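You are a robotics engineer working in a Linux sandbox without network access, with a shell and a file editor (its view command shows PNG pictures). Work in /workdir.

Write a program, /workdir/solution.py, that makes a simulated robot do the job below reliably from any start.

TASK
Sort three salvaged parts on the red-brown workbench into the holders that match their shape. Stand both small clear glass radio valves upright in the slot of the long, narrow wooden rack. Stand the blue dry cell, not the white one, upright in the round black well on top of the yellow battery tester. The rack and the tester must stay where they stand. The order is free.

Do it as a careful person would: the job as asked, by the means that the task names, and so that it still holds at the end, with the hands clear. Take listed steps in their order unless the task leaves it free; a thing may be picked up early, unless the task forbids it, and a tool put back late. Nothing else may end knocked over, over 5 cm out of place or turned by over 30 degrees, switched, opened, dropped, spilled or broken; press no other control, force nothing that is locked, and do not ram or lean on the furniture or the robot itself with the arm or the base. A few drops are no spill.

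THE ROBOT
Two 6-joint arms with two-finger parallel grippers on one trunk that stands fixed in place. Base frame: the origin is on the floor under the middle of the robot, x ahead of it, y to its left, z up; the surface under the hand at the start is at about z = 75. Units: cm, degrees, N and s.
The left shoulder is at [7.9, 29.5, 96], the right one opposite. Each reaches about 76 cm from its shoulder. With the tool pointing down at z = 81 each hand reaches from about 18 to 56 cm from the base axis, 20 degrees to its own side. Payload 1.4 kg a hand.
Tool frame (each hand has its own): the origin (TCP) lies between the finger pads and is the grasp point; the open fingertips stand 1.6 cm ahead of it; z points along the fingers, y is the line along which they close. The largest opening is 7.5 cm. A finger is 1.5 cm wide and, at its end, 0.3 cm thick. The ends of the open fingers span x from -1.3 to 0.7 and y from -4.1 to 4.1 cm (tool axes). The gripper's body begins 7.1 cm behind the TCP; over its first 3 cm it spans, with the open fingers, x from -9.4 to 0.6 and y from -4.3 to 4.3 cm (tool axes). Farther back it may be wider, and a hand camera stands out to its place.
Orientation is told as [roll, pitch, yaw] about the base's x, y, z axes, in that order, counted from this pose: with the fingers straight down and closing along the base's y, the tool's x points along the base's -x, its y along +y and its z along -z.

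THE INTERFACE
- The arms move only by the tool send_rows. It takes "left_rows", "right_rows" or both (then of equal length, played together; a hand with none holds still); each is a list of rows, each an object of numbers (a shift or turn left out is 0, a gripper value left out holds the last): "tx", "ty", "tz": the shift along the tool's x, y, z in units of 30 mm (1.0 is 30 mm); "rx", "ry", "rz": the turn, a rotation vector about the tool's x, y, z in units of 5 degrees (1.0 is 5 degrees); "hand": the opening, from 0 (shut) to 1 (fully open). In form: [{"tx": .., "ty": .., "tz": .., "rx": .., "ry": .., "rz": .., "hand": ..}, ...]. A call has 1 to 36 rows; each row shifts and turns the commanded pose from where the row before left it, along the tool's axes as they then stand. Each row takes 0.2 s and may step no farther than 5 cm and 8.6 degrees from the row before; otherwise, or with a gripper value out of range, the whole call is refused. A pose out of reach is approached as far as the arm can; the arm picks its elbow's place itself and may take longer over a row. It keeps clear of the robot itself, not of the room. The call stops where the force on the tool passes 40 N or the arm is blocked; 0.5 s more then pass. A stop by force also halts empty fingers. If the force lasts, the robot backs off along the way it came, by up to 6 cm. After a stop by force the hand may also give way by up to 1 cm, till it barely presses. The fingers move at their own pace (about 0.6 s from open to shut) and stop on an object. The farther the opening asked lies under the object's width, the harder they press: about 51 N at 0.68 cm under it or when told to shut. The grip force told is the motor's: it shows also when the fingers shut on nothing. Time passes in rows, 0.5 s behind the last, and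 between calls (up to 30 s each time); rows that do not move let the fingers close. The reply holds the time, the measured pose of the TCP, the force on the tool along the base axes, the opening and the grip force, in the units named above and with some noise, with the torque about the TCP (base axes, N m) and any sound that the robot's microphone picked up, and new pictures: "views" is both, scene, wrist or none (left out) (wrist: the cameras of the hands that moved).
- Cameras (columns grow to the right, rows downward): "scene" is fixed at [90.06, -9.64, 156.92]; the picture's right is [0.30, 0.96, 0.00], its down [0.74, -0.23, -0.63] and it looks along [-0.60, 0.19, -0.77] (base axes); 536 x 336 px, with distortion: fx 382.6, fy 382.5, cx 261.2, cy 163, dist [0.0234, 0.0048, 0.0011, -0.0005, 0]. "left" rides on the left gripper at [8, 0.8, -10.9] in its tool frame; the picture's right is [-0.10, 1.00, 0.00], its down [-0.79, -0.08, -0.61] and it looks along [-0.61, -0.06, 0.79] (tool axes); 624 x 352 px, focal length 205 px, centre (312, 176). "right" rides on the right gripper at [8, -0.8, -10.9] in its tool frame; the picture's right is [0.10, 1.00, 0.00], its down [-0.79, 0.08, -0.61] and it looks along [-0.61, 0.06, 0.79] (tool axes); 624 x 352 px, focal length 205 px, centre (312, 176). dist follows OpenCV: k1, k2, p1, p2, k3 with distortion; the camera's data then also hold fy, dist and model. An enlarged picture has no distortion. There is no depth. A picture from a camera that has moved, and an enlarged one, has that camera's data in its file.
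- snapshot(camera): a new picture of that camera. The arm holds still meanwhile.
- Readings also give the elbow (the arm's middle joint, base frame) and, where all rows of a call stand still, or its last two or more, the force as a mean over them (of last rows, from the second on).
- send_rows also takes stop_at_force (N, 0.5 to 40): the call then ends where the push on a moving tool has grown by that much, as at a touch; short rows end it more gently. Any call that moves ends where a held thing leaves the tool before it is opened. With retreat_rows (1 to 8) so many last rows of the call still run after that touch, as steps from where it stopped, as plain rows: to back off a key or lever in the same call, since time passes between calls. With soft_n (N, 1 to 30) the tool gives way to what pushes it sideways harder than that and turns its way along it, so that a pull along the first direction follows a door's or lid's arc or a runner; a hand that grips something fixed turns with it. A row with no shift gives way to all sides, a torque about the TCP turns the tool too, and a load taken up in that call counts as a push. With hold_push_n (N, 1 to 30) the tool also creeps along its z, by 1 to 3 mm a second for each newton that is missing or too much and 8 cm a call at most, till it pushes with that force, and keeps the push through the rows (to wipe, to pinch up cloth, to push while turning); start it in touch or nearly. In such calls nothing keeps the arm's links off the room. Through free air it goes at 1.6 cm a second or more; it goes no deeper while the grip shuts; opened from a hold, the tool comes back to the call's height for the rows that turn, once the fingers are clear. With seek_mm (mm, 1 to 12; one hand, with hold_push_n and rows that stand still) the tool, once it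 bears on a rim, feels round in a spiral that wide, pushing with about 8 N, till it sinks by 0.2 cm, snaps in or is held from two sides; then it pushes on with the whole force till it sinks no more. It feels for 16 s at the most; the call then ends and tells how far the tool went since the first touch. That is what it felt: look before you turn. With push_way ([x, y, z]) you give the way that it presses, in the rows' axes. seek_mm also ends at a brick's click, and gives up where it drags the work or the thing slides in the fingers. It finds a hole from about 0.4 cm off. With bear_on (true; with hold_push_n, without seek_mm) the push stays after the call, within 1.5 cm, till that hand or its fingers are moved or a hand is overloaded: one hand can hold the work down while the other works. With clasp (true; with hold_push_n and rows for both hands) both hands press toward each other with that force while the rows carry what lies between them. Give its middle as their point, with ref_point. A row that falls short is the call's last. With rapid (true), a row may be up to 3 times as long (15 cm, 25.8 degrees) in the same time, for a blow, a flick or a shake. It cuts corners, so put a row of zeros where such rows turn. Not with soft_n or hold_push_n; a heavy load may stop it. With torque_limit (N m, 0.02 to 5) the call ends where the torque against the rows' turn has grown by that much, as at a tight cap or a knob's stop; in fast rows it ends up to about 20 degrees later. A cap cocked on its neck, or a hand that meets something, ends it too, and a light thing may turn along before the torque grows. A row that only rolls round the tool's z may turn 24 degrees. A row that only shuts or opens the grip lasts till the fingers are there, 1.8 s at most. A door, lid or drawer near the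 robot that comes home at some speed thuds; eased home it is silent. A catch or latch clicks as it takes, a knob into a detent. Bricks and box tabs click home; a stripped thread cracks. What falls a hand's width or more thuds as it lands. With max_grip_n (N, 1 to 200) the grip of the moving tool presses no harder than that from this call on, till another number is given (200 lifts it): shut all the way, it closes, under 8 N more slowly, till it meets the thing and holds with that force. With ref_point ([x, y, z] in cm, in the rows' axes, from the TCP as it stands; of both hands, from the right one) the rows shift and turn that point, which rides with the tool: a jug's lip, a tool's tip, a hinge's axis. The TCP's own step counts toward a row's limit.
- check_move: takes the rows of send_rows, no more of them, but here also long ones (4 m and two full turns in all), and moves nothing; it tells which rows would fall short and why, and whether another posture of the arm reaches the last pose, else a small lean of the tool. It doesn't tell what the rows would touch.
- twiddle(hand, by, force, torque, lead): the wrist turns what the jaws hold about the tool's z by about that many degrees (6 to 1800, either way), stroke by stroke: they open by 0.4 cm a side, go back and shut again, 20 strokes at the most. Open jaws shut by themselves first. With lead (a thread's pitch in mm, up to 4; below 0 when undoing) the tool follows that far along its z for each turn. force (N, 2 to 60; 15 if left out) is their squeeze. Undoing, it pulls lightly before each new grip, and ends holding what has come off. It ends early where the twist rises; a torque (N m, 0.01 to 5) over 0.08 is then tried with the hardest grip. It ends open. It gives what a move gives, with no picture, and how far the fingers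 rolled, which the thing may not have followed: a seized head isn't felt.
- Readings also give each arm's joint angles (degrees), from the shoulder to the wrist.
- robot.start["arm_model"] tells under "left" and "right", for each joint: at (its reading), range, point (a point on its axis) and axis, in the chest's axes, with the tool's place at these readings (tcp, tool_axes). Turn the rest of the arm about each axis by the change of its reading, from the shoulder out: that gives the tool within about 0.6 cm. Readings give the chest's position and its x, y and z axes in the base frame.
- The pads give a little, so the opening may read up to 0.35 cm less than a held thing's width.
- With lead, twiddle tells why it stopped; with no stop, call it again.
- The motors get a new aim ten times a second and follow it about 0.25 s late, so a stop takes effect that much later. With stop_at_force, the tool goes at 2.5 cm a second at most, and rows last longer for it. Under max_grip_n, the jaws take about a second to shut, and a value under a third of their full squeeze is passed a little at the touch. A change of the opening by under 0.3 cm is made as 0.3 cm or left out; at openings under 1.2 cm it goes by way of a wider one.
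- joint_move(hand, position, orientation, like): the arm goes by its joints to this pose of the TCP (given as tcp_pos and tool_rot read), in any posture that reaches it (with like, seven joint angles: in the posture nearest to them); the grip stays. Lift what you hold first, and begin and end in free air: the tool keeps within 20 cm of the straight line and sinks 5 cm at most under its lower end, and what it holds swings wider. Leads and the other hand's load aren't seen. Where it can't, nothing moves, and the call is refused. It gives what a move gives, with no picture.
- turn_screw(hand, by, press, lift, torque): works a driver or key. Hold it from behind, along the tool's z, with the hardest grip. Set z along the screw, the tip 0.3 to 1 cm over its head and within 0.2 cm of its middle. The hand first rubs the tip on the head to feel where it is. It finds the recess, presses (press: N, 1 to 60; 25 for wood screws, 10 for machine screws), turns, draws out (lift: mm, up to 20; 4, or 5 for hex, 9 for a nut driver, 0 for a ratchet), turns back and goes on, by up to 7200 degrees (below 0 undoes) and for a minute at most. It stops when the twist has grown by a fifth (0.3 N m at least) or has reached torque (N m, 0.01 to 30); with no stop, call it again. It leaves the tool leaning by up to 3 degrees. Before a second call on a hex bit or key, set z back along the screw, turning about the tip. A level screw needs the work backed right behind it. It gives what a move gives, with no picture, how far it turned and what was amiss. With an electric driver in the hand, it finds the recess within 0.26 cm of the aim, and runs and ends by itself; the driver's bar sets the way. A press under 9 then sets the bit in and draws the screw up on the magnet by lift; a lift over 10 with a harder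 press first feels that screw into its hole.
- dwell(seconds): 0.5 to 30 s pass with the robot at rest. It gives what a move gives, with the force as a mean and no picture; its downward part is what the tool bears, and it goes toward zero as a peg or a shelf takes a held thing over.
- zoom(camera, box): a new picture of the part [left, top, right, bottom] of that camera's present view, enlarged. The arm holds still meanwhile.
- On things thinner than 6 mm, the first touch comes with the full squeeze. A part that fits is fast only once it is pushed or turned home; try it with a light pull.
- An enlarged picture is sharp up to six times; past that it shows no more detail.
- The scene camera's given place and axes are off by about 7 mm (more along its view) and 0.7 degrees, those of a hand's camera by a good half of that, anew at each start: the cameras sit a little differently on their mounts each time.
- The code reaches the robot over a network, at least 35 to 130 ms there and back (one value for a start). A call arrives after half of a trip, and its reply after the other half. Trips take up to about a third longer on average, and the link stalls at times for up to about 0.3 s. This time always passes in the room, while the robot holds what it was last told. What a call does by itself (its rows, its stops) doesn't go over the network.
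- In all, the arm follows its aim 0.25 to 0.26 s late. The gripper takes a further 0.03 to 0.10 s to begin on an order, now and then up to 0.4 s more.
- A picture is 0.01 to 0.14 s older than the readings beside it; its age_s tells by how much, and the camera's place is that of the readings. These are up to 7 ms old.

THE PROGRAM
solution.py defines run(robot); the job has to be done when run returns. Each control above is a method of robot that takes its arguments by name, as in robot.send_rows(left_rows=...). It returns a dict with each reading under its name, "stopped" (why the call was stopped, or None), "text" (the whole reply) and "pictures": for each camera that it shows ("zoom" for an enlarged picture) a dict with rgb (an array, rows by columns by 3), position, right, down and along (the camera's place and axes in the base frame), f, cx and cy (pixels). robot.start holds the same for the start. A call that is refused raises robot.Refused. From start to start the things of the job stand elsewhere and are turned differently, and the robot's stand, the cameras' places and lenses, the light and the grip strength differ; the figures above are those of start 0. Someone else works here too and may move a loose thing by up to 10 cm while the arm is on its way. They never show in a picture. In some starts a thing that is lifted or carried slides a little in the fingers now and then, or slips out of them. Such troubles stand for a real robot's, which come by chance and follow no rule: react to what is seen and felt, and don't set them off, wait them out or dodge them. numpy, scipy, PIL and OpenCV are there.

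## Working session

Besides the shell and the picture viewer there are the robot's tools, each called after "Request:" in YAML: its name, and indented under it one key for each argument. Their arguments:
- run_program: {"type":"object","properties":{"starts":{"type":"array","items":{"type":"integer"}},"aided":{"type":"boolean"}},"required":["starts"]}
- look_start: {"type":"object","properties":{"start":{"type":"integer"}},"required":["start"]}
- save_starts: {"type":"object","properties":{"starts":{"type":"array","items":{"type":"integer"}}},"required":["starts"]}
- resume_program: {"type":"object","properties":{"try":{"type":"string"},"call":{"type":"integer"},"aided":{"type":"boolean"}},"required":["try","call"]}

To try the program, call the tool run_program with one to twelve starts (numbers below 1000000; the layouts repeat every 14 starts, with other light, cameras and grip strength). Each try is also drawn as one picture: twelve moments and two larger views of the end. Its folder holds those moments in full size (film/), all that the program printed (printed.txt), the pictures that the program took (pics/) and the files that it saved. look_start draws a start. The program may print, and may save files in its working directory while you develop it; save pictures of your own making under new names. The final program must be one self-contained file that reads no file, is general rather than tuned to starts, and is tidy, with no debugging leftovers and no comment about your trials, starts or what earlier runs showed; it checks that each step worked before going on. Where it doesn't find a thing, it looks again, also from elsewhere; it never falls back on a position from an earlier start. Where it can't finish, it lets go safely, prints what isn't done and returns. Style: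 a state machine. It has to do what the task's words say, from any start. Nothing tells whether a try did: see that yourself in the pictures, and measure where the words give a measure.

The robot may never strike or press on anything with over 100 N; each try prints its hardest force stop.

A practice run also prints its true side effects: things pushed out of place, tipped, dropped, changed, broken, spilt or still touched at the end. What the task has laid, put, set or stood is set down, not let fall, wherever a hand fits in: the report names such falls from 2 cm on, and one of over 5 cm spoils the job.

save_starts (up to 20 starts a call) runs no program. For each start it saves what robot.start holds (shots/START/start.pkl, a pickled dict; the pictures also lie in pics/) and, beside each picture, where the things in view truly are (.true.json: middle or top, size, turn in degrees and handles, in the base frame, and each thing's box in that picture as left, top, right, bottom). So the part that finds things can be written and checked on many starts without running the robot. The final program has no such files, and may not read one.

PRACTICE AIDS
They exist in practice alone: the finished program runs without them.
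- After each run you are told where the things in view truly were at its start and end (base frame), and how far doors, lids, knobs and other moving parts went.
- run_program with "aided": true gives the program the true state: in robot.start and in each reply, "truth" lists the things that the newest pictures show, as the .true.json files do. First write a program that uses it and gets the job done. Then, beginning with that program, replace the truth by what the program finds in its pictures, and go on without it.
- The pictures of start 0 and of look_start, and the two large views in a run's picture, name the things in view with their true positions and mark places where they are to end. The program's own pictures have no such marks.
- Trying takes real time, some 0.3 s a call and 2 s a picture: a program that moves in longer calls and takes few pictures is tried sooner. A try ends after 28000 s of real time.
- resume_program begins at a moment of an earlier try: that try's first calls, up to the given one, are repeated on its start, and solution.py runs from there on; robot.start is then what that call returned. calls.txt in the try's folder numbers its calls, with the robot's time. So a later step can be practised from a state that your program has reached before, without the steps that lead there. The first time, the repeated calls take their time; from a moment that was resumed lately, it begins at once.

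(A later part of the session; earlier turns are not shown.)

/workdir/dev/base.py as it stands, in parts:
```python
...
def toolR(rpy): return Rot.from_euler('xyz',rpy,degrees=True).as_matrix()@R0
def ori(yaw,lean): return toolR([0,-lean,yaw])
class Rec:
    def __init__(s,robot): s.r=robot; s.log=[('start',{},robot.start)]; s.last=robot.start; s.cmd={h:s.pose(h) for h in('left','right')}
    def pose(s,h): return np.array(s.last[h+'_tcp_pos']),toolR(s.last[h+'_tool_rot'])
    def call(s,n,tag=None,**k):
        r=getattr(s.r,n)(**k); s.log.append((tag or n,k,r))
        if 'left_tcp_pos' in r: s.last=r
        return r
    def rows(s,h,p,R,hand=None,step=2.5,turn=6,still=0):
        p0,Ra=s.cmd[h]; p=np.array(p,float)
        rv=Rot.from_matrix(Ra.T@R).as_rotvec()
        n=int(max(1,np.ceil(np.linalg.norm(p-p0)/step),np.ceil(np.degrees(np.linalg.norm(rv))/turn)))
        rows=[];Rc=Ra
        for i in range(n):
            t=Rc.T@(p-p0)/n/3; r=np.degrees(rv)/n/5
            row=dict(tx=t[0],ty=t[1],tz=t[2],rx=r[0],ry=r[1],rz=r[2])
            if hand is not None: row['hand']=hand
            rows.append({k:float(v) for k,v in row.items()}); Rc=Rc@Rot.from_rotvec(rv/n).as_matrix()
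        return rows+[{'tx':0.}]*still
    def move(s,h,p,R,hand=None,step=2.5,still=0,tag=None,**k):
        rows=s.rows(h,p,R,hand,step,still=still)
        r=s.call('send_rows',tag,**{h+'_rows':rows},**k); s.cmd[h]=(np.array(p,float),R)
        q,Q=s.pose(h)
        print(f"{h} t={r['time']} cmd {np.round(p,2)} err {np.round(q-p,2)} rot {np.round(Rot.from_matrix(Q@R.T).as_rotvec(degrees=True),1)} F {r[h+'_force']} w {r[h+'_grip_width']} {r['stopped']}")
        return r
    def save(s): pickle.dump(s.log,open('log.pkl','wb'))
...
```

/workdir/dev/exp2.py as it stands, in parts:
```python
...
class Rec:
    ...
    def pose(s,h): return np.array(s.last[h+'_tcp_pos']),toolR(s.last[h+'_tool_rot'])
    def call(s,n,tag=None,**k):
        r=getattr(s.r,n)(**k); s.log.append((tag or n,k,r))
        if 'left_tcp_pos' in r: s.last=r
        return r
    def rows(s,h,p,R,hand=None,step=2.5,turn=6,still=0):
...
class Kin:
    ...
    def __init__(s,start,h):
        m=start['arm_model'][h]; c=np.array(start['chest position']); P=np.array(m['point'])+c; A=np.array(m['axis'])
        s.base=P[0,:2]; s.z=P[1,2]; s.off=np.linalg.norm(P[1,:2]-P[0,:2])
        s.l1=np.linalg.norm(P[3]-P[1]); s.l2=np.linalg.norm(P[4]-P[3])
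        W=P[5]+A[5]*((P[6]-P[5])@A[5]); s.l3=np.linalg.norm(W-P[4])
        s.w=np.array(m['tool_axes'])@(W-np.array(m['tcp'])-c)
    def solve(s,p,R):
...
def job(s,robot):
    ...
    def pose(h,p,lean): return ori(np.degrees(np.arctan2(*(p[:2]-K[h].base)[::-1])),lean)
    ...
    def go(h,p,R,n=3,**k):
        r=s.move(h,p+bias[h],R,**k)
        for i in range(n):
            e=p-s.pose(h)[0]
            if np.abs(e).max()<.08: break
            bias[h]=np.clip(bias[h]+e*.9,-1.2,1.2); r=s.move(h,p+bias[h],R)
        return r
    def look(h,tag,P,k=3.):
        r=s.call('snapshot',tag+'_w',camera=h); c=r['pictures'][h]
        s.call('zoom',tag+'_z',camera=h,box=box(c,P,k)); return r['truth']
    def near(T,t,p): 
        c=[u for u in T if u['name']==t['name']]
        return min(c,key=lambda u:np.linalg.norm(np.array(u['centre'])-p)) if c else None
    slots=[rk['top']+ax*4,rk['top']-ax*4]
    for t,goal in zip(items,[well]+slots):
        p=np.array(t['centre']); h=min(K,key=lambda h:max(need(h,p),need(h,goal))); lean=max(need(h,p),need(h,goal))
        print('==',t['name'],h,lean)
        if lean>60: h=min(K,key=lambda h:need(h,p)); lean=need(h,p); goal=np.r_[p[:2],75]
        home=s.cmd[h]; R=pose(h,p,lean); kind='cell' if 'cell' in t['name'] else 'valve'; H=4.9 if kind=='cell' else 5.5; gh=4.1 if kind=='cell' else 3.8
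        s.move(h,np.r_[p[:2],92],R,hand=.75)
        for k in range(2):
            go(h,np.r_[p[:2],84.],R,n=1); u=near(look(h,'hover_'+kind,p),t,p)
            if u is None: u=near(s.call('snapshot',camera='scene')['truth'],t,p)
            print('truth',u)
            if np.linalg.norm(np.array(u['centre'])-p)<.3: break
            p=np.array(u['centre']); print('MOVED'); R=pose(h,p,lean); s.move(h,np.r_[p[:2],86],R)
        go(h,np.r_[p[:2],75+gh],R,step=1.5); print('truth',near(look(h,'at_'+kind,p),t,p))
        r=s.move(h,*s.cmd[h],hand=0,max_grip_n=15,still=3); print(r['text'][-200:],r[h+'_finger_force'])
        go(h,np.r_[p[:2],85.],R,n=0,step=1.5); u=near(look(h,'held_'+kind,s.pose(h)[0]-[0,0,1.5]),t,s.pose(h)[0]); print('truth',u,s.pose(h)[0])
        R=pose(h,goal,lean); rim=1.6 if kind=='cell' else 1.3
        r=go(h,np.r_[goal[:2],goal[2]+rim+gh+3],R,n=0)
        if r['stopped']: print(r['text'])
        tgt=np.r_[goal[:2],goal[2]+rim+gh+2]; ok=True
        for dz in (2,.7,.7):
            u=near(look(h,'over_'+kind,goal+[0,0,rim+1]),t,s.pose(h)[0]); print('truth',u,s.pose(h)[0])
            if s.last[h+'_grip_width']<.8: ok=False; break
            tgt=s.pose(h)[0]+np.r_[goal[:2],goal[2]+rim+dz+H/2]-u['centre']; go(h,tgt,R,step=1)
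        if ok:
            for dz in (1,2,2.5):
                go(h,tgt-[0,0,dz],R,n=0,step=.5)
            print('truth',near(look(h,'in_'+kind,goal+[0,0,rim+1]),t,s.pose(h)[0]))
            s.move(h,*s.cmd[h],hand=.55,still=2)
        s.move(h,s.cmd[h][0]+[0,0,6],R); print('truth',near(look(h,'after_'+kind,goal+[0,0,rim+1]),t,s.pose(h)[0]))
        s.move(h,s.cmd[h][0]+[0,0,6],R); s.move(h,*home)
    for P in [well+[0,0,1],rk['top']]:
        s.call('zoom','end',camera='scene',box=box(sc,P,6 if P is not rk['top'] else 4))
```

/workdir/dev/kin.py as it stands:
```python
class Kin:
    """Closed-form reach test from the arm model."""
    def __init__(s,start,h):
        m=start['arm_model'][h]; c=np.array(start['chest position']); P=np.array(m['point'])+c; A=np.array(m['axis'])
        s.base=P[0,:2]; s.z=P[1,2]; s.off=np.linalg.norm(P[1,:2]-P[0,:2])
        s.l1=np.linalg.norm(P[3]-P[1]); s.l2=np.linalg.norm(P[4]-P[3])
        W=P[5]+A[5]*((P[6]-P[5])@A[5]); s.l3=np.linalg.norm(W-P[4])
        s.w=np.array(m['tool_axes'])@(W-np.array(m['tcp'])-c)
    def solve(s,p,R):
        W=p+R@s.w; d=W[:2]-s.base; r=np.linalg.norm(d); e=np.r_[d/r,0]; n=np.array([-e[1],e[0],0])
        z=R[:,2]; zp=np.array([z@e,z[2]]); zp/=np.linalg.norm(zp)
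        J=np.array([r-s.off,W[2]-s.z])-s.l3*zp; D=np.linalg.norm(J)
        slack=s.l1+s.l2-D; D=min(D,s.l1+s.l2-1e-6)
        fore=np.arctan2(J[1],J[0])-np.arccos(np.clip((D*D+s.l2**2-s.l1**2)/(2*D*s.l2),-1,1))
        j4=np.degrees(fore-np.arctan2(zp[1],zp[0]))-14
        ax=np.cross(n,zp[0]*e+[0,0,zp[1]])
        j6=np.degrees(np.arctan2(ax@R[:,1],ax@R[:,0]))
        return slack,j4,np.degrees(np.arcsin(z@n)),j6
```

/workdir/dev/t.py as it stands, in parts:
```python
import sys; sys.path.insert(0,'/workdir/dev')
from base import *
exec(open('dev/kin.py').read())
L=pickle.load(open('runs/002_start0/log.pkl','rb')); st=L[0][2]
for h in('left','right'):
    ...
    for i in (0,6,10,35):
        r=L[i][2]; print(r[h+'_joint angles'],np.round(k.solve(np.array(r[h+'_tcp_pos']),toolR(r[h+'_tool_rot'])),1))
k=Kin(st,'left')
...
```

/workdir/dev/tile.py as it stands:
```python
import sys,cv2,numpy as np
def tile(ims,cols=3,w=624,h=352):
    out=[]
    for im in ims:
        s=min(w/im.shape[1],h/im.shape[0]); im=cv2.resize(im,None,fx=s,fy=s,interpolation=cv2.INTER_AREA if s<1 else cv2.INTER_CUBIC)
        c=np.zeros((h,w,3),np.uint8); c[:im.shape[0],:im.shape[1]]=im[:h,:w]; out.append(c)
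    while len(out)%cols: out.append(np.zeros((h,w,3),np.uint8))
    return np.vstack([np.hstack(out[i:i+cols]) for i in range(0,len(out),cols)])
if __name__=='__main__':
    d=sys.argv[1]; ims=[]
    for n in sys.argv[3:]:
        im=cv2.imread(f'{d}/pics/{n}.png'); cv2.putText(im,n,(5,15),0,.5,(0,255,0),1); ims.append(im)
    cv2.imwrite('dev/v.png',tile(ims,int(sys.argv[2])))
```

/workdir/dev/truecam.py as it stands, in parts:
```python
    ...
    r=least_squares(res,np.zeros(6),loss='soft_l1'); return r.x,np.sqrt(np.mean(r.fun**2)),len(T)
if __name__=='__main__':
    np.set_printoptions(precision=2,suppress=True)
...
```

View /workdir/runs/003_start4/film.png

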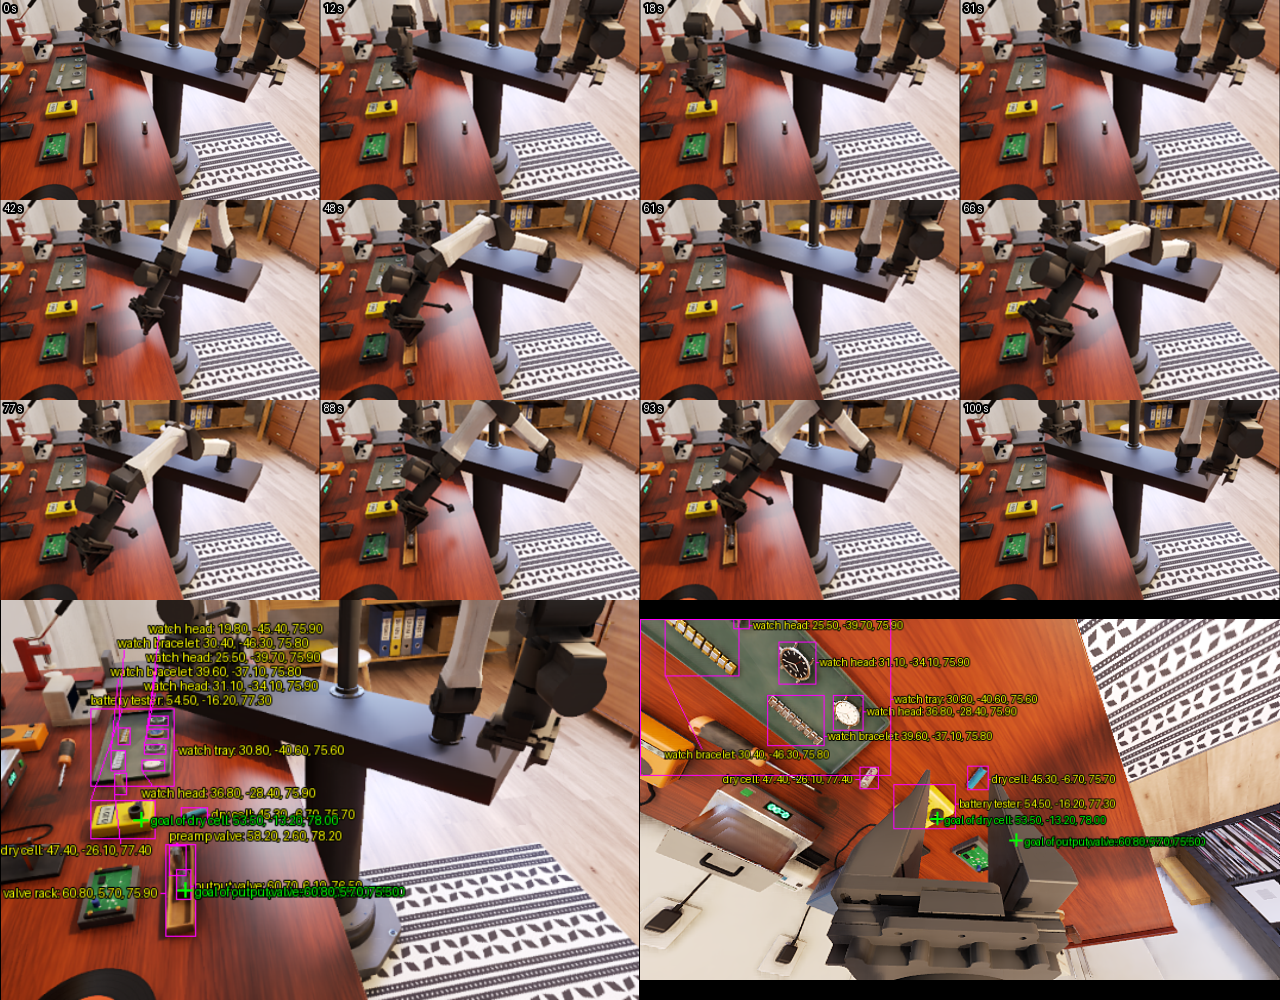

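```bash
cd /workdir; cat > dev/jk.py <<'E'
import sys; sys.path.insert(0,'/workdir/dev')
from base import *
class JK:
    def __init__(s,start,h):
        m=start['arm_model'][h]; c=np.array(start['chest position']); I=[0,1,3,4,5,6]
        s.P=(np.array(m['point'])+c)[I]; s.A=np.array(m['axis'])[I]; s.A/=np.linalg.norm(s.A,axis=1)[:,None]; s.q0=np.array(m['at'])[I]; s.p0=np.array(m['tcp'])+c; s.R0=Rot.from_matrix(np.array(m['tool_axes']).T).as_matrix()
    def fk(s,q):
        R=np.eye(3); t=np.zeros(3); ax=[];pt=[]
        for P,A,d in zip(s.P,s.A,np.radians(q-s.q0)):
            ax.append(R@A); pt.append(R@P+t); Q=cv2.Rodrigues(A*d)[0]; t=t+R@(P-Q@P); R=R@Q
        p=R@s.p0+t; ax=np.array(ax); J=np.vstack([np.cross(ax,p-np.array(pt)).T,ax.T])*np.pi/180
        return p,R@s.R0,J
    def ik(s,p,R,q):
        q=np.array(q,float)
        for i in range(30):
            a,B,J=s.fk(q); e=np.r_[p-a,cv2.Rodrigues(R@B.T)[0].ravel()]
            if np.abs(e).max()<1e-6: break
            q+=np.clip(np.linalg.solve(J,e),-10,10)
        return q
def replay(L):
    st=L[0][2]; cmd={h:[np.array(st[h+'_tcp_pos']),toolR(st[h+'_tool_rot'])] for h in('left','right')}
    for tag,k,r in L[1:]:
        for h in cmd:
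            if h+'_rows' in k and 'time' in r:
                for row in k[h+'_rows']:
                    g=lambda a:np.array([row.get(a+c,0) for c in 'xyz'])
                    cmd[h][0]=cmd[h][0]+cmd[h][1]@g('t')*3; cmd[h][1]=cmd[h][1]@Rot.from_rotvec(g('r')*5,degrees=True).as_matrix()
                yield h,cmd[h][0].copy(),cmd[h][1].copy(),r
if __name__=='__main__':
    np.set_printoptions(precision=2,suppress=True,linewidth=200)
    L=pickle.load(open(sys.argv[1]+'/log.pkl','rb')); K={h:JK(L[0][2],h) for h in('left','right')}; prev=None
    for i,(h,p,R,r) in enumerate(replay(L)):
        qr=np.array(r[h+'_joint angles'])[[0,1,3,4,5,6]]; qm=K[h].ik(np.array(r[h+'_tcp_pos']),toolR(r[h+'_tool_rot']),qr); qc=K[h].ik(p,R,qr)
        if prev is not None and int(sys.argv[2])<=i<int(sys.argv[3]): print(h[0],'moved',qm-prev,'cmd-meas',qc-qm,'chk',np.abs(qm-qr).max().round(2))
        prev=qm
E
python3 dev/jk.py runs/003_start4 0 24;  python3 dev/jk.py runs/003_start4 52 85
```

```text
r moved [  0.     5.33  10.92 -16.74   0.04   0.1 ] cmd-meas [-0.28  0.53  0.47 -0.41 -0.5  -0.28] chk 0.19
r moved [-0.04  0.17  1.   -1.17 -0.11 -0.04] cmd-meas [-0.33  0.47  0.57 -0.44 -0.42 -0.33] chk 0.05
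r moved [-0.24  5.82  4.09 -9.81 -0.15 -0.13] cmd-meas [-0.08  0.64  0.37 -0.51 -0.27 -0.19] chk 0.09
r moved [-0.05  0.26  0.33 -0.39 -0.15 -0.14] cmd-meas [-0.04  0.39  0.03 -0.12 -0.12 -0.05] chk 0.11
r moved [-0.   -5.93 -4.26 11.59 -0.   -0.  ] cmd-meas [-0.03 -0.71 -0.64  0.25 -0.12 -0.05] chk 0.07
r moved [ -5.67  20.71 -40.38  17.86   0.04  -0.16] cmd-meas [-0.22  1.12 -1.18  0.76 -0.16  0.11] chk 0.04
r moved [-0.08  0.63  1.15 -1.78  0.01  0.02] cmd-meas [-0.27  0.77  0.03 -0.1  -0.21 -0.04] chk 0.19
r moved [-0.14  0.09  0.12 -0.21 -0.01 -0.04] cmd-meas [-0.23  0.96 -0.24 -0.03 -0.23 -0.09] chk 0.07
r moved [-0.01  0.66  1.87 -2.63 -0.   -0.01] cmd-meas [-0.18  1.2  -0.68  0.28 -0.21 -0.05] chk 0.1
r moved [ 0.04  0.4  -0.11  0.11  0.02  0.04] cmd-meas [-0.15  1.08 -0.97  0.29 -0.21 -0.02] chk 0.05
r moved [ 0.01  0.34 -0.78  0.34  0.    0.01] cmd-meas [-0.12  1.02 -1.21  0.69 -0.2   0.01] chk 0.19
r moved [-0.02 -0.07 -0.31  0.18 -0.01 -0.02] cmd-meas [-0.08  0.97 -1.03  0.75 -0.18  0.05] chk 0.11
r moved [0. 0. 0. 0. 0. 0.] cmd-meas [-0.09  1.03 -1.1   0.77 -0.18  0.04] chk 0.11
r moved [ 0.04 -0.   -0.02  0.02  0.01  0.03] cmd-meas [-0.09  0.84 -0.63  0.49 -0.18  0.04] chk 0.12
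r moved [-0.01 -0.04  0.26 -0.22 -0.   -0.01] cmd-meas [-0.08  0.69 -0.43  0.43 -0.18  0.05] chk 0.07
r moved [-0.04  0.4   0.91 -1.51 -0.02 -0.04] cmd-meas [-0.03  0.94 -0.16  0.12 -0.16  0.09] chk 0.09
r moved [-0.    0.11  0.02 -0.12 -0.1  -0.  ] cmd-meas [-0.03  1.54  0.89 -1.53 -0.06  0.09] chk 0.14
r moved [-0.03 -0.06  0.17 -0.21  0.03  0.07] cmd-meas [-0.    1.98  1.21 -2.19 -0.09  0.02] chk 0.07
r moved [ 0.01  0.73  0.89 -1.62 -0.03 -0.09] cmd-meas [-0.01  1.25  0.32 -0.57 -0.06  0.11] chk 0.17
r moved [ 0.01 -1.12 -7.1  10.52  0.01  0.01] cmd-meas [-0.02 -1.   -0.48  0.18 -0.07  0.1 ] chk 0.17
r moved [  0.06  -0.49 -13.26  13.35   0.02   0.06] cmd-meas [-0.08 -0.36 -1.15  0.6  -0.09  0.05] chk 0.13
r moved [ 13.54 -27.57  29.98  16.32   0.67  32.83] cmd-meas [ 0.09 -0.38  0.27  0.2  -0.41  0.19] chk 0.05
l moved [-16.43  -7.08  28.3  -56.25  -0.98 -33.05] cmd-meas [ 0.18  0.35 -0.36 -0.59  0.27  0.37] chk 0.07
l moved [ 0.1   1.47  0.06 -1.94  0.07  0.06] cmd-meas [ 0.16  0.61  0.52 -1.53  0.44  0.45] chk 0.15
l moved [ 0.01  0.04  0.43 -0.97  0.01  0.  ] cmd-meas [ 0.11  0.51  1.08 -1.48  0.4   0.42] chk 0.09
l moved [ 0.01  0.    1.19 -0.89  0.01  0.01] cmd-meas [ 0.05  0.27  1.08 -1.55  0.35  0.38] chk 0.07
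l moved [-0.1  -0.04 -0.08  0.12 -0.17 -0.06] cmd-meas [ 0.08  0.12  0.97 -1.29  0.48  0.4 ] chk 0.11
l moved [ 0.04  0.01 -0.02  0.01  0.03  0.02] cmd-meas [-0.06  0.02  0.95 -1.17  0.37  0.31] chk 0.17
l moved [-0.14 -0.    0.11 -0.11 -0.03 -0.02] cmd-meas [-0.06 -0.21  0.68 -0.67  0.29  0.25] chk 0.08
l moved [-0.02 -0.   -0.13  0.44 -0.02 -0.01] cmd-meas [-0.03 -0.44  0.56 -0.62  0.32  0.26] chk 0.14
l moved [ 0.01 -0.02 -0.09  0.72  0.    0.01] cmd-meas [-0.01 -0.55  0.15 -0.69  0.34  0.28] chk 0.16
l moved [ 0.11  0.13  0.04 -0.77  0.09  0.07] cmd-meas [-0.12  0.52  0.46 -1.47  0.25  0.2 ] chk 0.15
l moved [-0.08  0.95  0.14 -1.39 -0.06 -0.05] cmd-meas [-0.05  0.82  0.57 -1.59  0.31  0.25] chk 0.09
l moved [ 0.03  0.48  0.06 -1.15  0.03  0.02] cmd-meas [-0.08  0.99  0.6  -1.18  0.28  0.24] chk 0.06
l moved [ 0.    0.01 -0.06 -0.25  0.01  0.25] cmd-meas [-0.08  0.98  0.66 -0.93  0.27 -0.02] chk 0.06
l moved [ 0.02 -4.97 -2.1   8.87  0.02 -0.04] cmd-meas [-0.1  -0.96  0.14 -0.27  0.24  0.02] chk 0.07
l moved [-0.05 -4.93 -5.59 10.42 -0.14 -0.03] cmd-meas [-0.05 -0.87 -0.33  0.2   0.38  0.05] chk 0.04
l moved [-63.34 -36.26  25.13  59.98   0.23 -35.53] cmd-meas [-0.61  0.18  0.12 -0.31 -0.   -0.41] chk 0.07
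```

```bash
cd /workdir; sed -i 's/^        print(f"{h} t=/        if s.verbose: print(f"{h} t=/; s/^class Rec:/class Rec:\n    verbose=False/' dev/base.py; (cat dev/base.py; sed -n '3,18p' dev/jk.py) > solution.py; cat >> solution.py <<'E'
def run(robot):
    s=Rec(robot); h='left'; K=JK(robot.start,h)
    for p,lean in (([52,12,88],25),([67,14,88],45)):
        R=ori(np.degrees(np.arctan2(p[1]-30,p[0]-6)),lean)
        r=s.move(h,p,R); q=K.ik(np.array(p),R,np.array(r[h+'_joint angles'])[[0,1,3,4,5,6]])
        for j in range(5):
            for d in np.r_[np.arange(1,7),np.arange(5,-7,-1),np.arange(-5,1)]*(.35 if j in(1,2,3) else .15):
                a,B,_=K.fk(q+d*np.eye(6)[j]); s.move(h,a,B)
    s.save()
E
```

```text
(no output)
```

Request:
run_program:
  starts: [4]

```text
start 4: the program crashed; ended at 4 s after 1 calls; force stops 0; side effects: none; picture: runs/004_start4/film.png
truly, at the start (base frame, cm): preamp valve middle [71.3, 16.6, 77.7], turned 28.0 degrees; valve rack top [60.8, 5.7, 75.5], turned 45.0 degrees; output valve middle [46.6, 17.8, 77.7], turned -124.0 degrees; dry cell middle [41.7, -13.1, 77.4], turned 148.0 degrees; battery tester well top [53.5, -13.2, 78.0], turned -135.0 degrees; battery tester test button middle [51.1, -15.7, 78.3], slid to -0.0 (shut 0.0, open 0.2); watch head middle [36.8, -28.4, 75.9], turned -124.0 degrees; dry cell middle [47.4, -26.1, 77.4], turned -15.0 degrees; battery tester middle [54.5, -16.2, 77.3], turned -135.0 degrees; watch head middle [31.1, -34.1, 75.9], turned -135.0 degrees; watch bracelet middle [39.6, -37.1, 75.8], turned -47.0 degrees; cherry bench middle drawer middle [43.6, -4.7, 64.2], slid to 0.0 (shut 0.0, open 32.0); watch head middle [25.5, -39.7, 75.9], turned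 -124.0 degrees; watch tray middle [30.8, -40.6, 75.6], turned -135.0 degrees; valve rack middle [60.8, 5.7, 75.9], turned 45.0 degrees; watch bracelet middle [30.4, -46.3, 75.8], turned -47.0 degrees
truly, at the end (base frame, cm): preamp valve middle [71.3, 16.6, 77.7], turned 28.0 degrees; valve rack top [60.8, 5.7, 75.5], turned 45.0 degrees; output valve middle [46.6, 17.8, 77.7], turned -124.0 degrees; dry cell middle [41.7, -13.1, 77.4], turned 148.0 degrees; battery tester well top [53.5, -13.2, 78.0], turned -135.0 degrees; valve rack middle [60.8, 5.7, 75.9], turned 45.0 degrees; fuzz circuit board clamped in its holder middle [68.6, -2.1, 76.6], turned -135.0 degrees; battery tester test button middle [51.1, -15.7, 78.3], slid to -0.0 (shut 0.0, open 0.2); watch head middle [36.8, -28.4, 75.9], turned -124.0 degrees; dry cell middle [47.4, -26.1, 77.4], turned -15.0 degrees; cherry bench middle drawer middle [43.6, -4.7, 64.2], slid to 0.0 (shut 0.0, open 32.0); battery tester middle [54.5, -16.2, 77.3], turned -135.0 degrees; watch head middle [31.1, -34.1, 75.9], turned -135.0 degrees; single record middle [84.5, 13.1, 75.1], turned -45.0 degrees; watch bracelet middle [39.6, -37.1, 75.8], turned -47.0 degrees; watch head middle [25.5, -39.7, 75.9], turned -124.0 degrees
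truly, parts that move: battery tester test button slides from 0 (shut) to 2 (open) mm: -0 at the start, -0 to -0 on the way, -0 at the end; cherry bench middle drawer slides from 0 (shut) to 320 (open) mm: 0 at the start, 0 to 0 on the way, 0 at the end
Traceback (most recent call last):
  File "solution.py", line 61, in run
    a,B,_=K.fk(q+d*np.eye(6)[j]); s.move(h,a,B)
               ~^~~~~~~~~~~~~~~
TypeError: unsupported operand type(s) for +: 'NoneType' and 'float'
```

```bash
cd /workdir; python3 - <<'E'
s=open('solution.py').read()
s=s.replace("def run(robot):","        return q\ndef run(robot):")
open('solution.py','w').write(s)
E
grep -n -B4 "def run" solution.py
```

```text
51-            a,B,J=s.fk(q); e=np.r_[p-a,cv2.Rodrigues(R@B.T)[0].ravel()]
52-            if np.abs(e).max()<1e-6: break
53-            q+=np.clip(np.linalg.solve(J,e),-10,10)
54-        return q
55:def run(robot):
```

Request:
run_program:
  starts: [4]
  aided: true

```text
start 4: the program ran to its end; ended at 193 s after 242 calls; force stops 0; side effects: none; picture: runs/005_start4/film.png
truly, at the start (base frame, cm): preamp valve middle [71.3, 16.6, 77.7], turned 28.0 degrees; valve rack top [60.8, 5.7, 75.5], turned 45.0 degrees; output valve middle [46.6, 17.8, 77.7], turned -124.0 degrees; dry cell middle [41.7, -13.1, 77.4], turned 148.0 degrees; battery tester well top [53.5, -13.2, 78.0], turned -135.0 degrees; battery tester test button middle [51.1, -15.7, 78.3], slid to -0.0 (shut 0.0, open 0.2); watch head middle [36.8, -28.4, 75.9], turned -124.0 degrees; dry cell middle [47.4, -26.1, 77.4], turned -15.0 degrees; battery tester middle [54.5, -16.2, 77.3], turned -135.0 degrees; watch head middle [31.1, -34.1, 75.9], turned -135.0 degrees; watch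 bracelet middle [39.6, -37.1, 75.8], turned -47.0 degrees; cherry bench middle drawer middle [43.6, -4.7, 64.2], slid to 0.0 (shut 0.0, open 32.0); watch head middle [25.5, -39.7, 75.9], turned -124.0 degrees; watch tray middle [30.8, -40.6, 75.6], turned -135.0 degrees; valve rack middle [60.8, 5.7, 75.9], turned 45.0 degrees; watch bracelet middle [30.4, -46.3, 75.8], turned -47.0 degrees
truly, at the end (base frame, cm): preamp valve middle [71.3, 16.6, 77.7], turned 28.0 degrees; valve rack top [60.8, 5.7, 75.5], turned 45.0 degrees; output valve middle [46.6, 17.8, 77.7], turned -124.0 degrees; dry cell middle [41.7, -13.1, 77.4], turned 148.0 degrees; battery tester well top [53.5, -13.2, 78.0], turned -135.0 degrees; valve rack middle [60.8, 5.7, 75.9], turned 45.0 degrees; fuzz circuit board clamped in its holder middle [68.6, -2.1, 76.6], turned -135.0 degrees; single record middle [84.5, 13.1, 75.1], turned -45.0 degrees; battery tester test button middle [51.1, -15.7, 78.3], slid to -0.0 (shut 0.0, open 0.2); watch head middle [36.8, -28.4, 75.9], turned -124.0 degrees; dry cell middle [47.4, -26.1, 77.4], turned -15.0 degrees; battery tester middle [54.5, -16.2, 77.3], turned -135.0 degrees; watch head middle [31.1, -34.1, 75.9], turned -135.0 degrees; watch bracelet middle [39.6, -37.1, 75.8], turned -47.0 degrees; cherry bench middle drawer middle [43.6, -4.7, 64.2], slid to 0.0 (shut 0.0, open 32.0); watch head middle [25.5, -39.7, 75.9], turned -124.0 degrees
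truly, parts that move: battery tester test button slides from 0 (shut) to 2 (open) mm: -0 at the start, -0 to -0 on the way, -0 at the end; cherry bench middle drawer slides from 0 (shut) to 320 (open) mm: 0 at the start, 0 to 0 on the way, 0 at the end; cherry bench left drawer slides from 0 (shut) to 320 (open) mm: 0 at the start, 0 to 0 on the way, 0 at the end
```

```bash
cd /workdir; cat > dev/plot.py <<'E'
import numpy as np, cv2
def plot(series,w=360,h=260,title='',pts=False):
    im=np.full((h,w,3),255,np.uint8); X=np.concatenate([s[0] for s in series]); Y=np.concatenate([s[1] for s in series])
    x0,x1,y0,y1=X.min(),X.max()+1e-9,Y.min(),Y.max()+1e-9
    cols=[(0,0,255),(0,160,0),(255,0,0),(0,160,220),(200,0,200),(90,90,90)]
    f=lambda x,y:np.stack([20+(np.array(x)-x0)/(x1-x0)*(w-30),h-20-(np.array(y)-y0)/(y1-y0)*(h-40)],-1).astype(np.int32)
    cv2.polylines(im,[f([x0,x1],[0,0]),f([0,0],[y0,y1])],False,(200,200,200))
    for i,(x,y) in enumerate(series):
        p=f(x,y)
        if not pts: cv2.polylines(im,[p],False,cols[i%6],1,cv2.LINE_AA)
        for q in p: cv2.circle(im,tuple(int(a) for a in q),2,cols[i%6],-1)
    cv2.putText(im,f'{title} x[{x0:.2f},{x1:.2f}] y[{y0:.2f},{y1:.2f}]',(3,12),0,.42,(0,0,0)); return im
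E
cat > dev/t.py <<'E'
import sys; sys.path.insert(0,'/workdir/dev')
from jk import *; from plot import plot
L=pickle.load(open('runs/005_start4/log.pkl','rb')); K=JK(L[0][2],'left'); D=[]
for h,p,R,r in replay(L):
    qr=np.array(r[h+'_joint angles'])[[0,1,3,4,5,6]]; qm=K.ik(np.array(r[h+'_tcp_pos']),toolR(r[h+'_tool_rot']),qr); D.append((K.ik(p,R,qr),qm))
D=np.array(D); rows=[]
for b in (0,121):
    q=D[b,0]; print(q.round(1))
    rows.append(np.hstack([plot([(D[b+24*j:b+24*j+25,0,j]-q[j],D[b+24*j:b+24*j+25,1,k]-q[k]) for k in range(5)],title=f'j{j+1}') for j in range(5)]))
cv2.imwrite('dev/v.png',np.vstack(rows))
E
python3 dev/t.py
```

```text
[21.4 38.7 76.4 39.9 90.  -0. ]
[14.7 56.8 52.3 25.9 90.  -0. ]
```

View /workdir/dev/v.png

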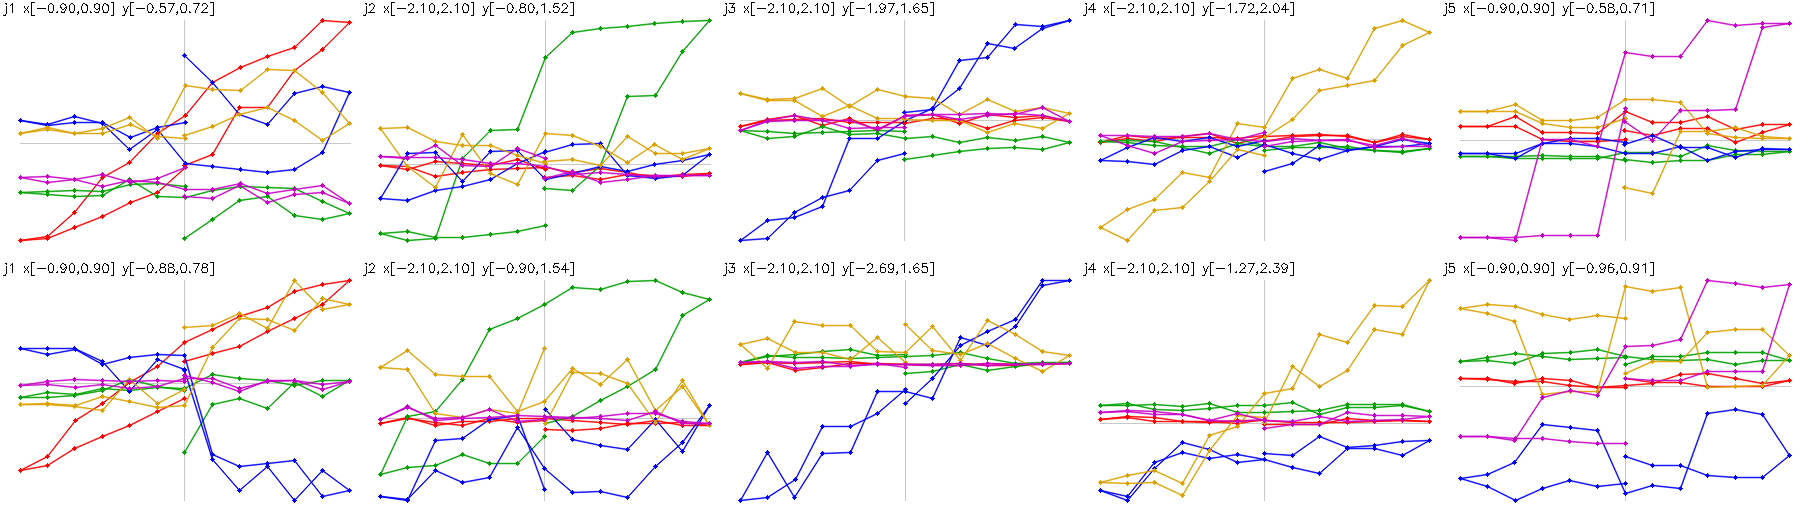

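```bash
cd /workdir; cat > dev/show.py <<'E'
import sys,pickle,cv2,numpy as np,re
from tile import tile
def pics(run,pat):
    L=pickle.load(open(run+'/log.pkl','rb')); out=[]
    for i,(tag,k,r) in enumerate(L):
        if re.search(pat,tag):
            for c,p in r['pictures'].items(): out.append((i,tag,p,r))
    return out
if __name__=='__main__':
    P=pics(sys.argv[1],sys.argv[2]); sel=eval(sys.argv[4]) if len(sys.argv)>4 else range(len(P)); ims=[]
    for j in sel:
        i,tag,p,r=P[j]; im=p['rgb'][:,:,::-1].copy(); cv2.putText(im,f'{i} {tag}',(5,15),0,.5,(0,255,0),1); ims.append(im)
    cv2.imwrite('dev/v.png',tile(ims,int(sys.argv[3]))); print(len(P))
E
python3 dev/show.py runs/003_start4 '_z$' 3 '[0,1,2,3,5,6,8,9,13,16,17,21]'
```

```text
24
```

View /workdir/dev/v.png

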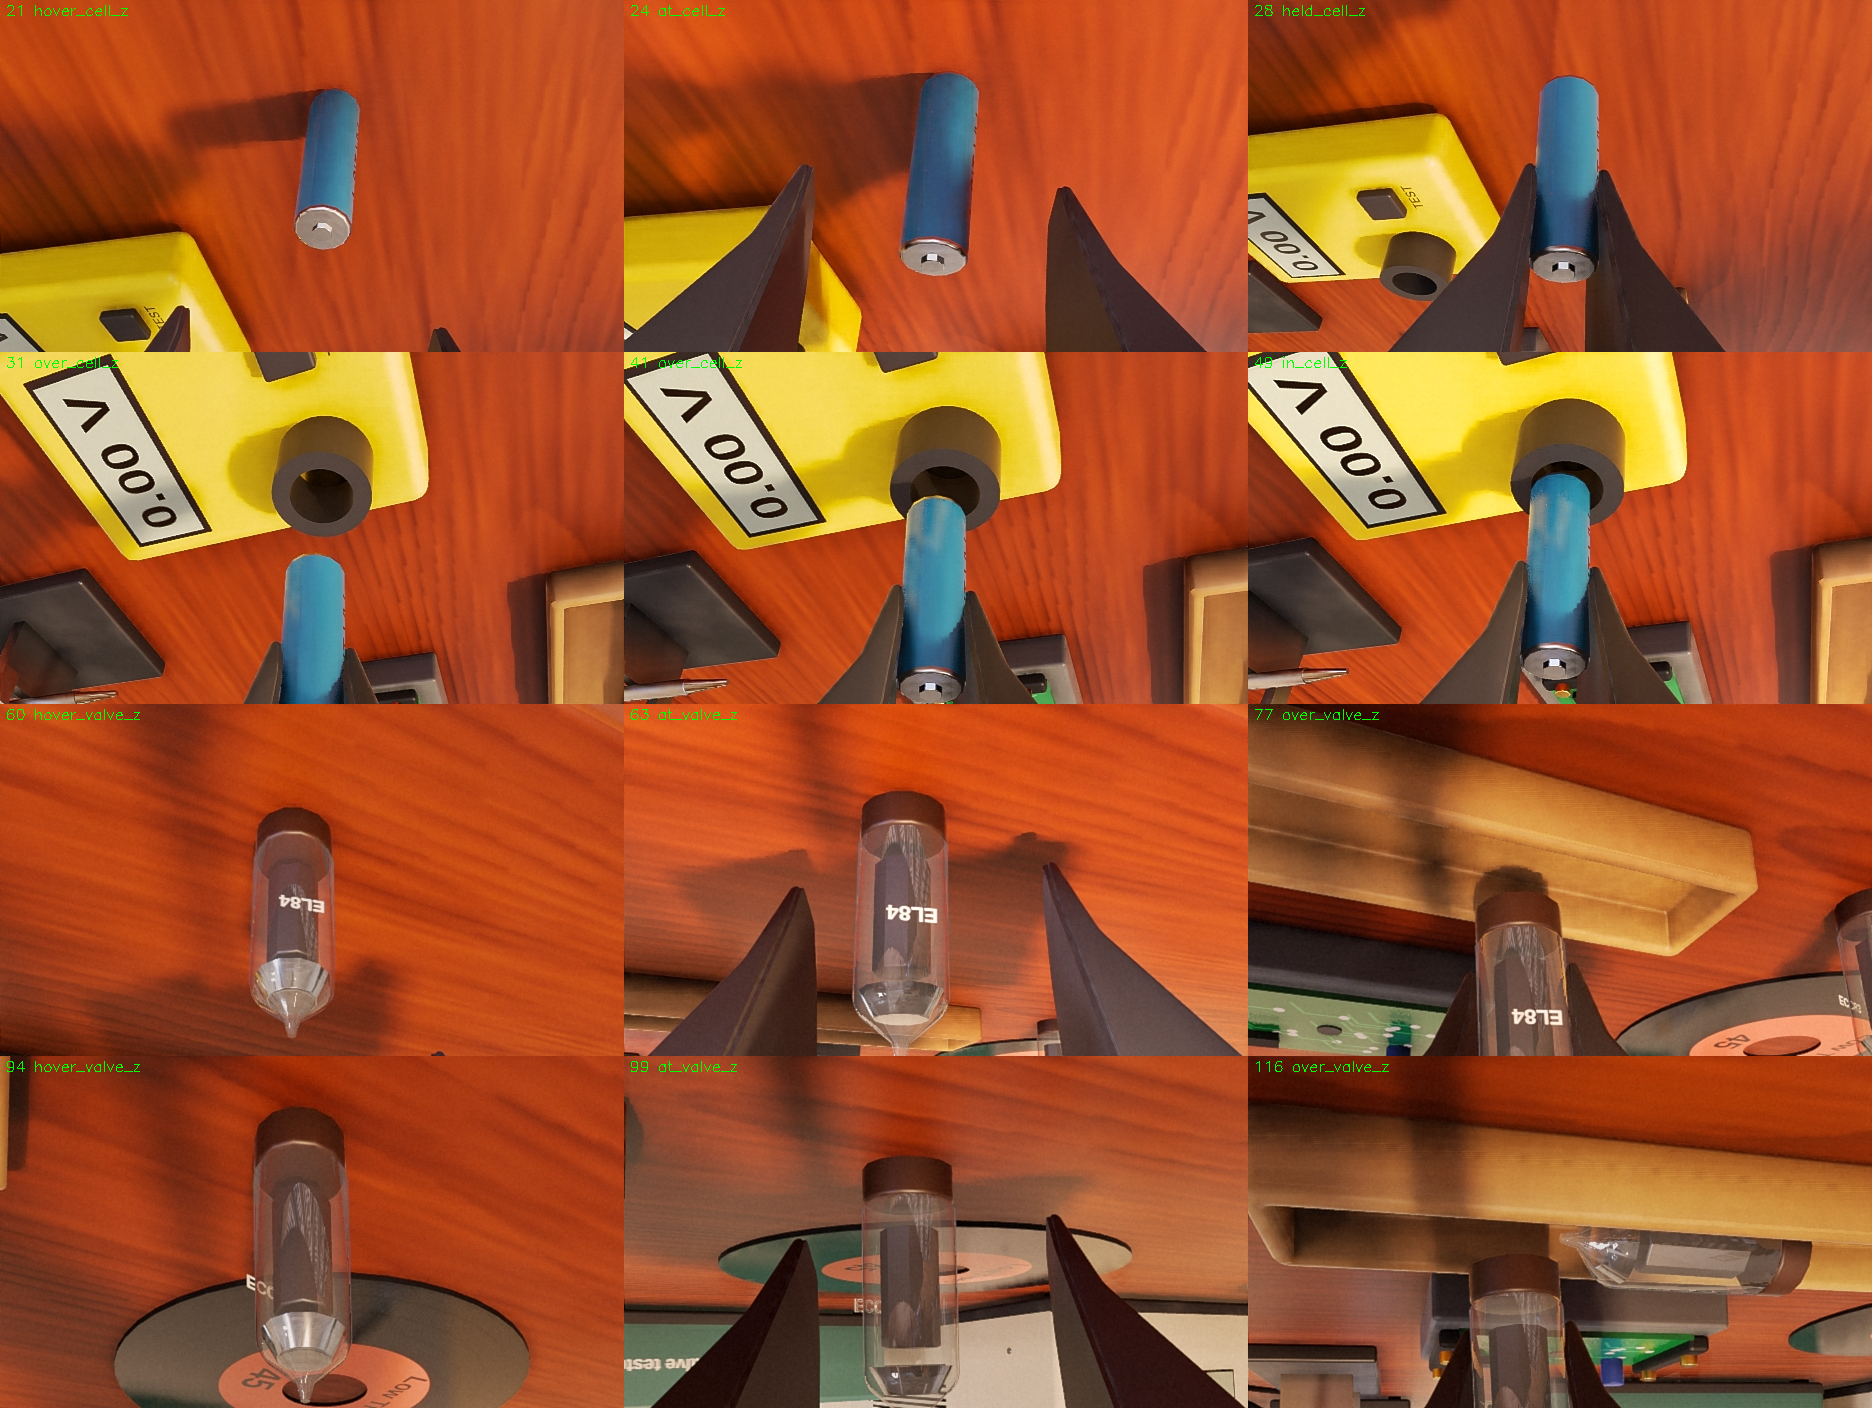

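```bash
cd /workdir; python3 - <<'E'
s=open('dev/exp2.py').read()
s=open('dev/base.py').read()+open('dev/kin.py').read()+s[s.index('def run(robot)'):]
s=s.replace("print('truth',u)","pass").replace("; print('truth',u,s.pose(h)[0])","").replace("print('truth',near(","((near(").replace("; print(r['text'][-200:],r[h+'_finger_force'])","")
s=s.replace("((near(look(h,'at_'+kind,p),t,p))","look(h,'at_'+kind,p)")
s=s.replace("((near(look(h,'in_'+kind,goal+[0,0,rim+1]),t,s.pose(h)[0]))","""u=near(look(h,'in_'+kind,goal+[0,0,rim+1]),t,s.pose(h)[0])
            if u['centre'][2]>goal[2]+H/2+.9:
                print('rim',u['centre'],goal); r=s.call('send_rows','seek',**{h+'_rows':[{'tx':0.}]*3},hold_push_n=5,seek_mm=5,push_way=list(map(float,R.T@[0,0,-1]))); print(r['stopped'],r['text'][-250:].split('chest')[-1]); s.cmd[h]=s.pose(h)
                u=near(look(h,'in_'+kind,goal+[0,0,rim+1]),t,s.pose(h)[0]); print(u['centre'])""")
s=s.replace("((near(look(h,'after_'+kind,goal+[0,0,rim+1]),t,s.pose(h)[0]))","look(h,'after_'+kind,goal+[0,0,rim+1])")
s=s.replace("go(h,np.r_[p[:2],85.],R,n=0,step=1.5)","r=go(h,np.r_[p[:2],87.],R,n=0,step=1.5); r['stopped'] and print('lift',r['stopped'])")
s=s.replace("r=go(h,np.r_[goal[:2],goal[2]+rim+gh+3],R,n=0)\n        if r['stopped']: print(r['text'])","r=go(h,np.r_[goal[:2],87],R,n=0)\n        if r['stopped']: print('carry',r['stopped']); s.cmd[h]=s.pose(h)\n        go(h,np.r_[goal[:2],goal[2]+rim+gh+3],R,n=0)")
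s=s.replace("print('MOVED')","print('MOVED',t['centre'],p)").replace("print('==',t['name'],h,lean)","")
s=s.replace("for dz in (2,.7,.7):","for dz in (1.5,.6):").replace("if s.last[h+'_grip_width']<.8: ok","if s.last[h+'_grip_width']<.8: print('LOST',u); ok")
open('solution.py','w').write(s); open('dev/exp3.py','w').write(s)
E
python3 -m py_compile solution.py
```

```text
(no output)
```

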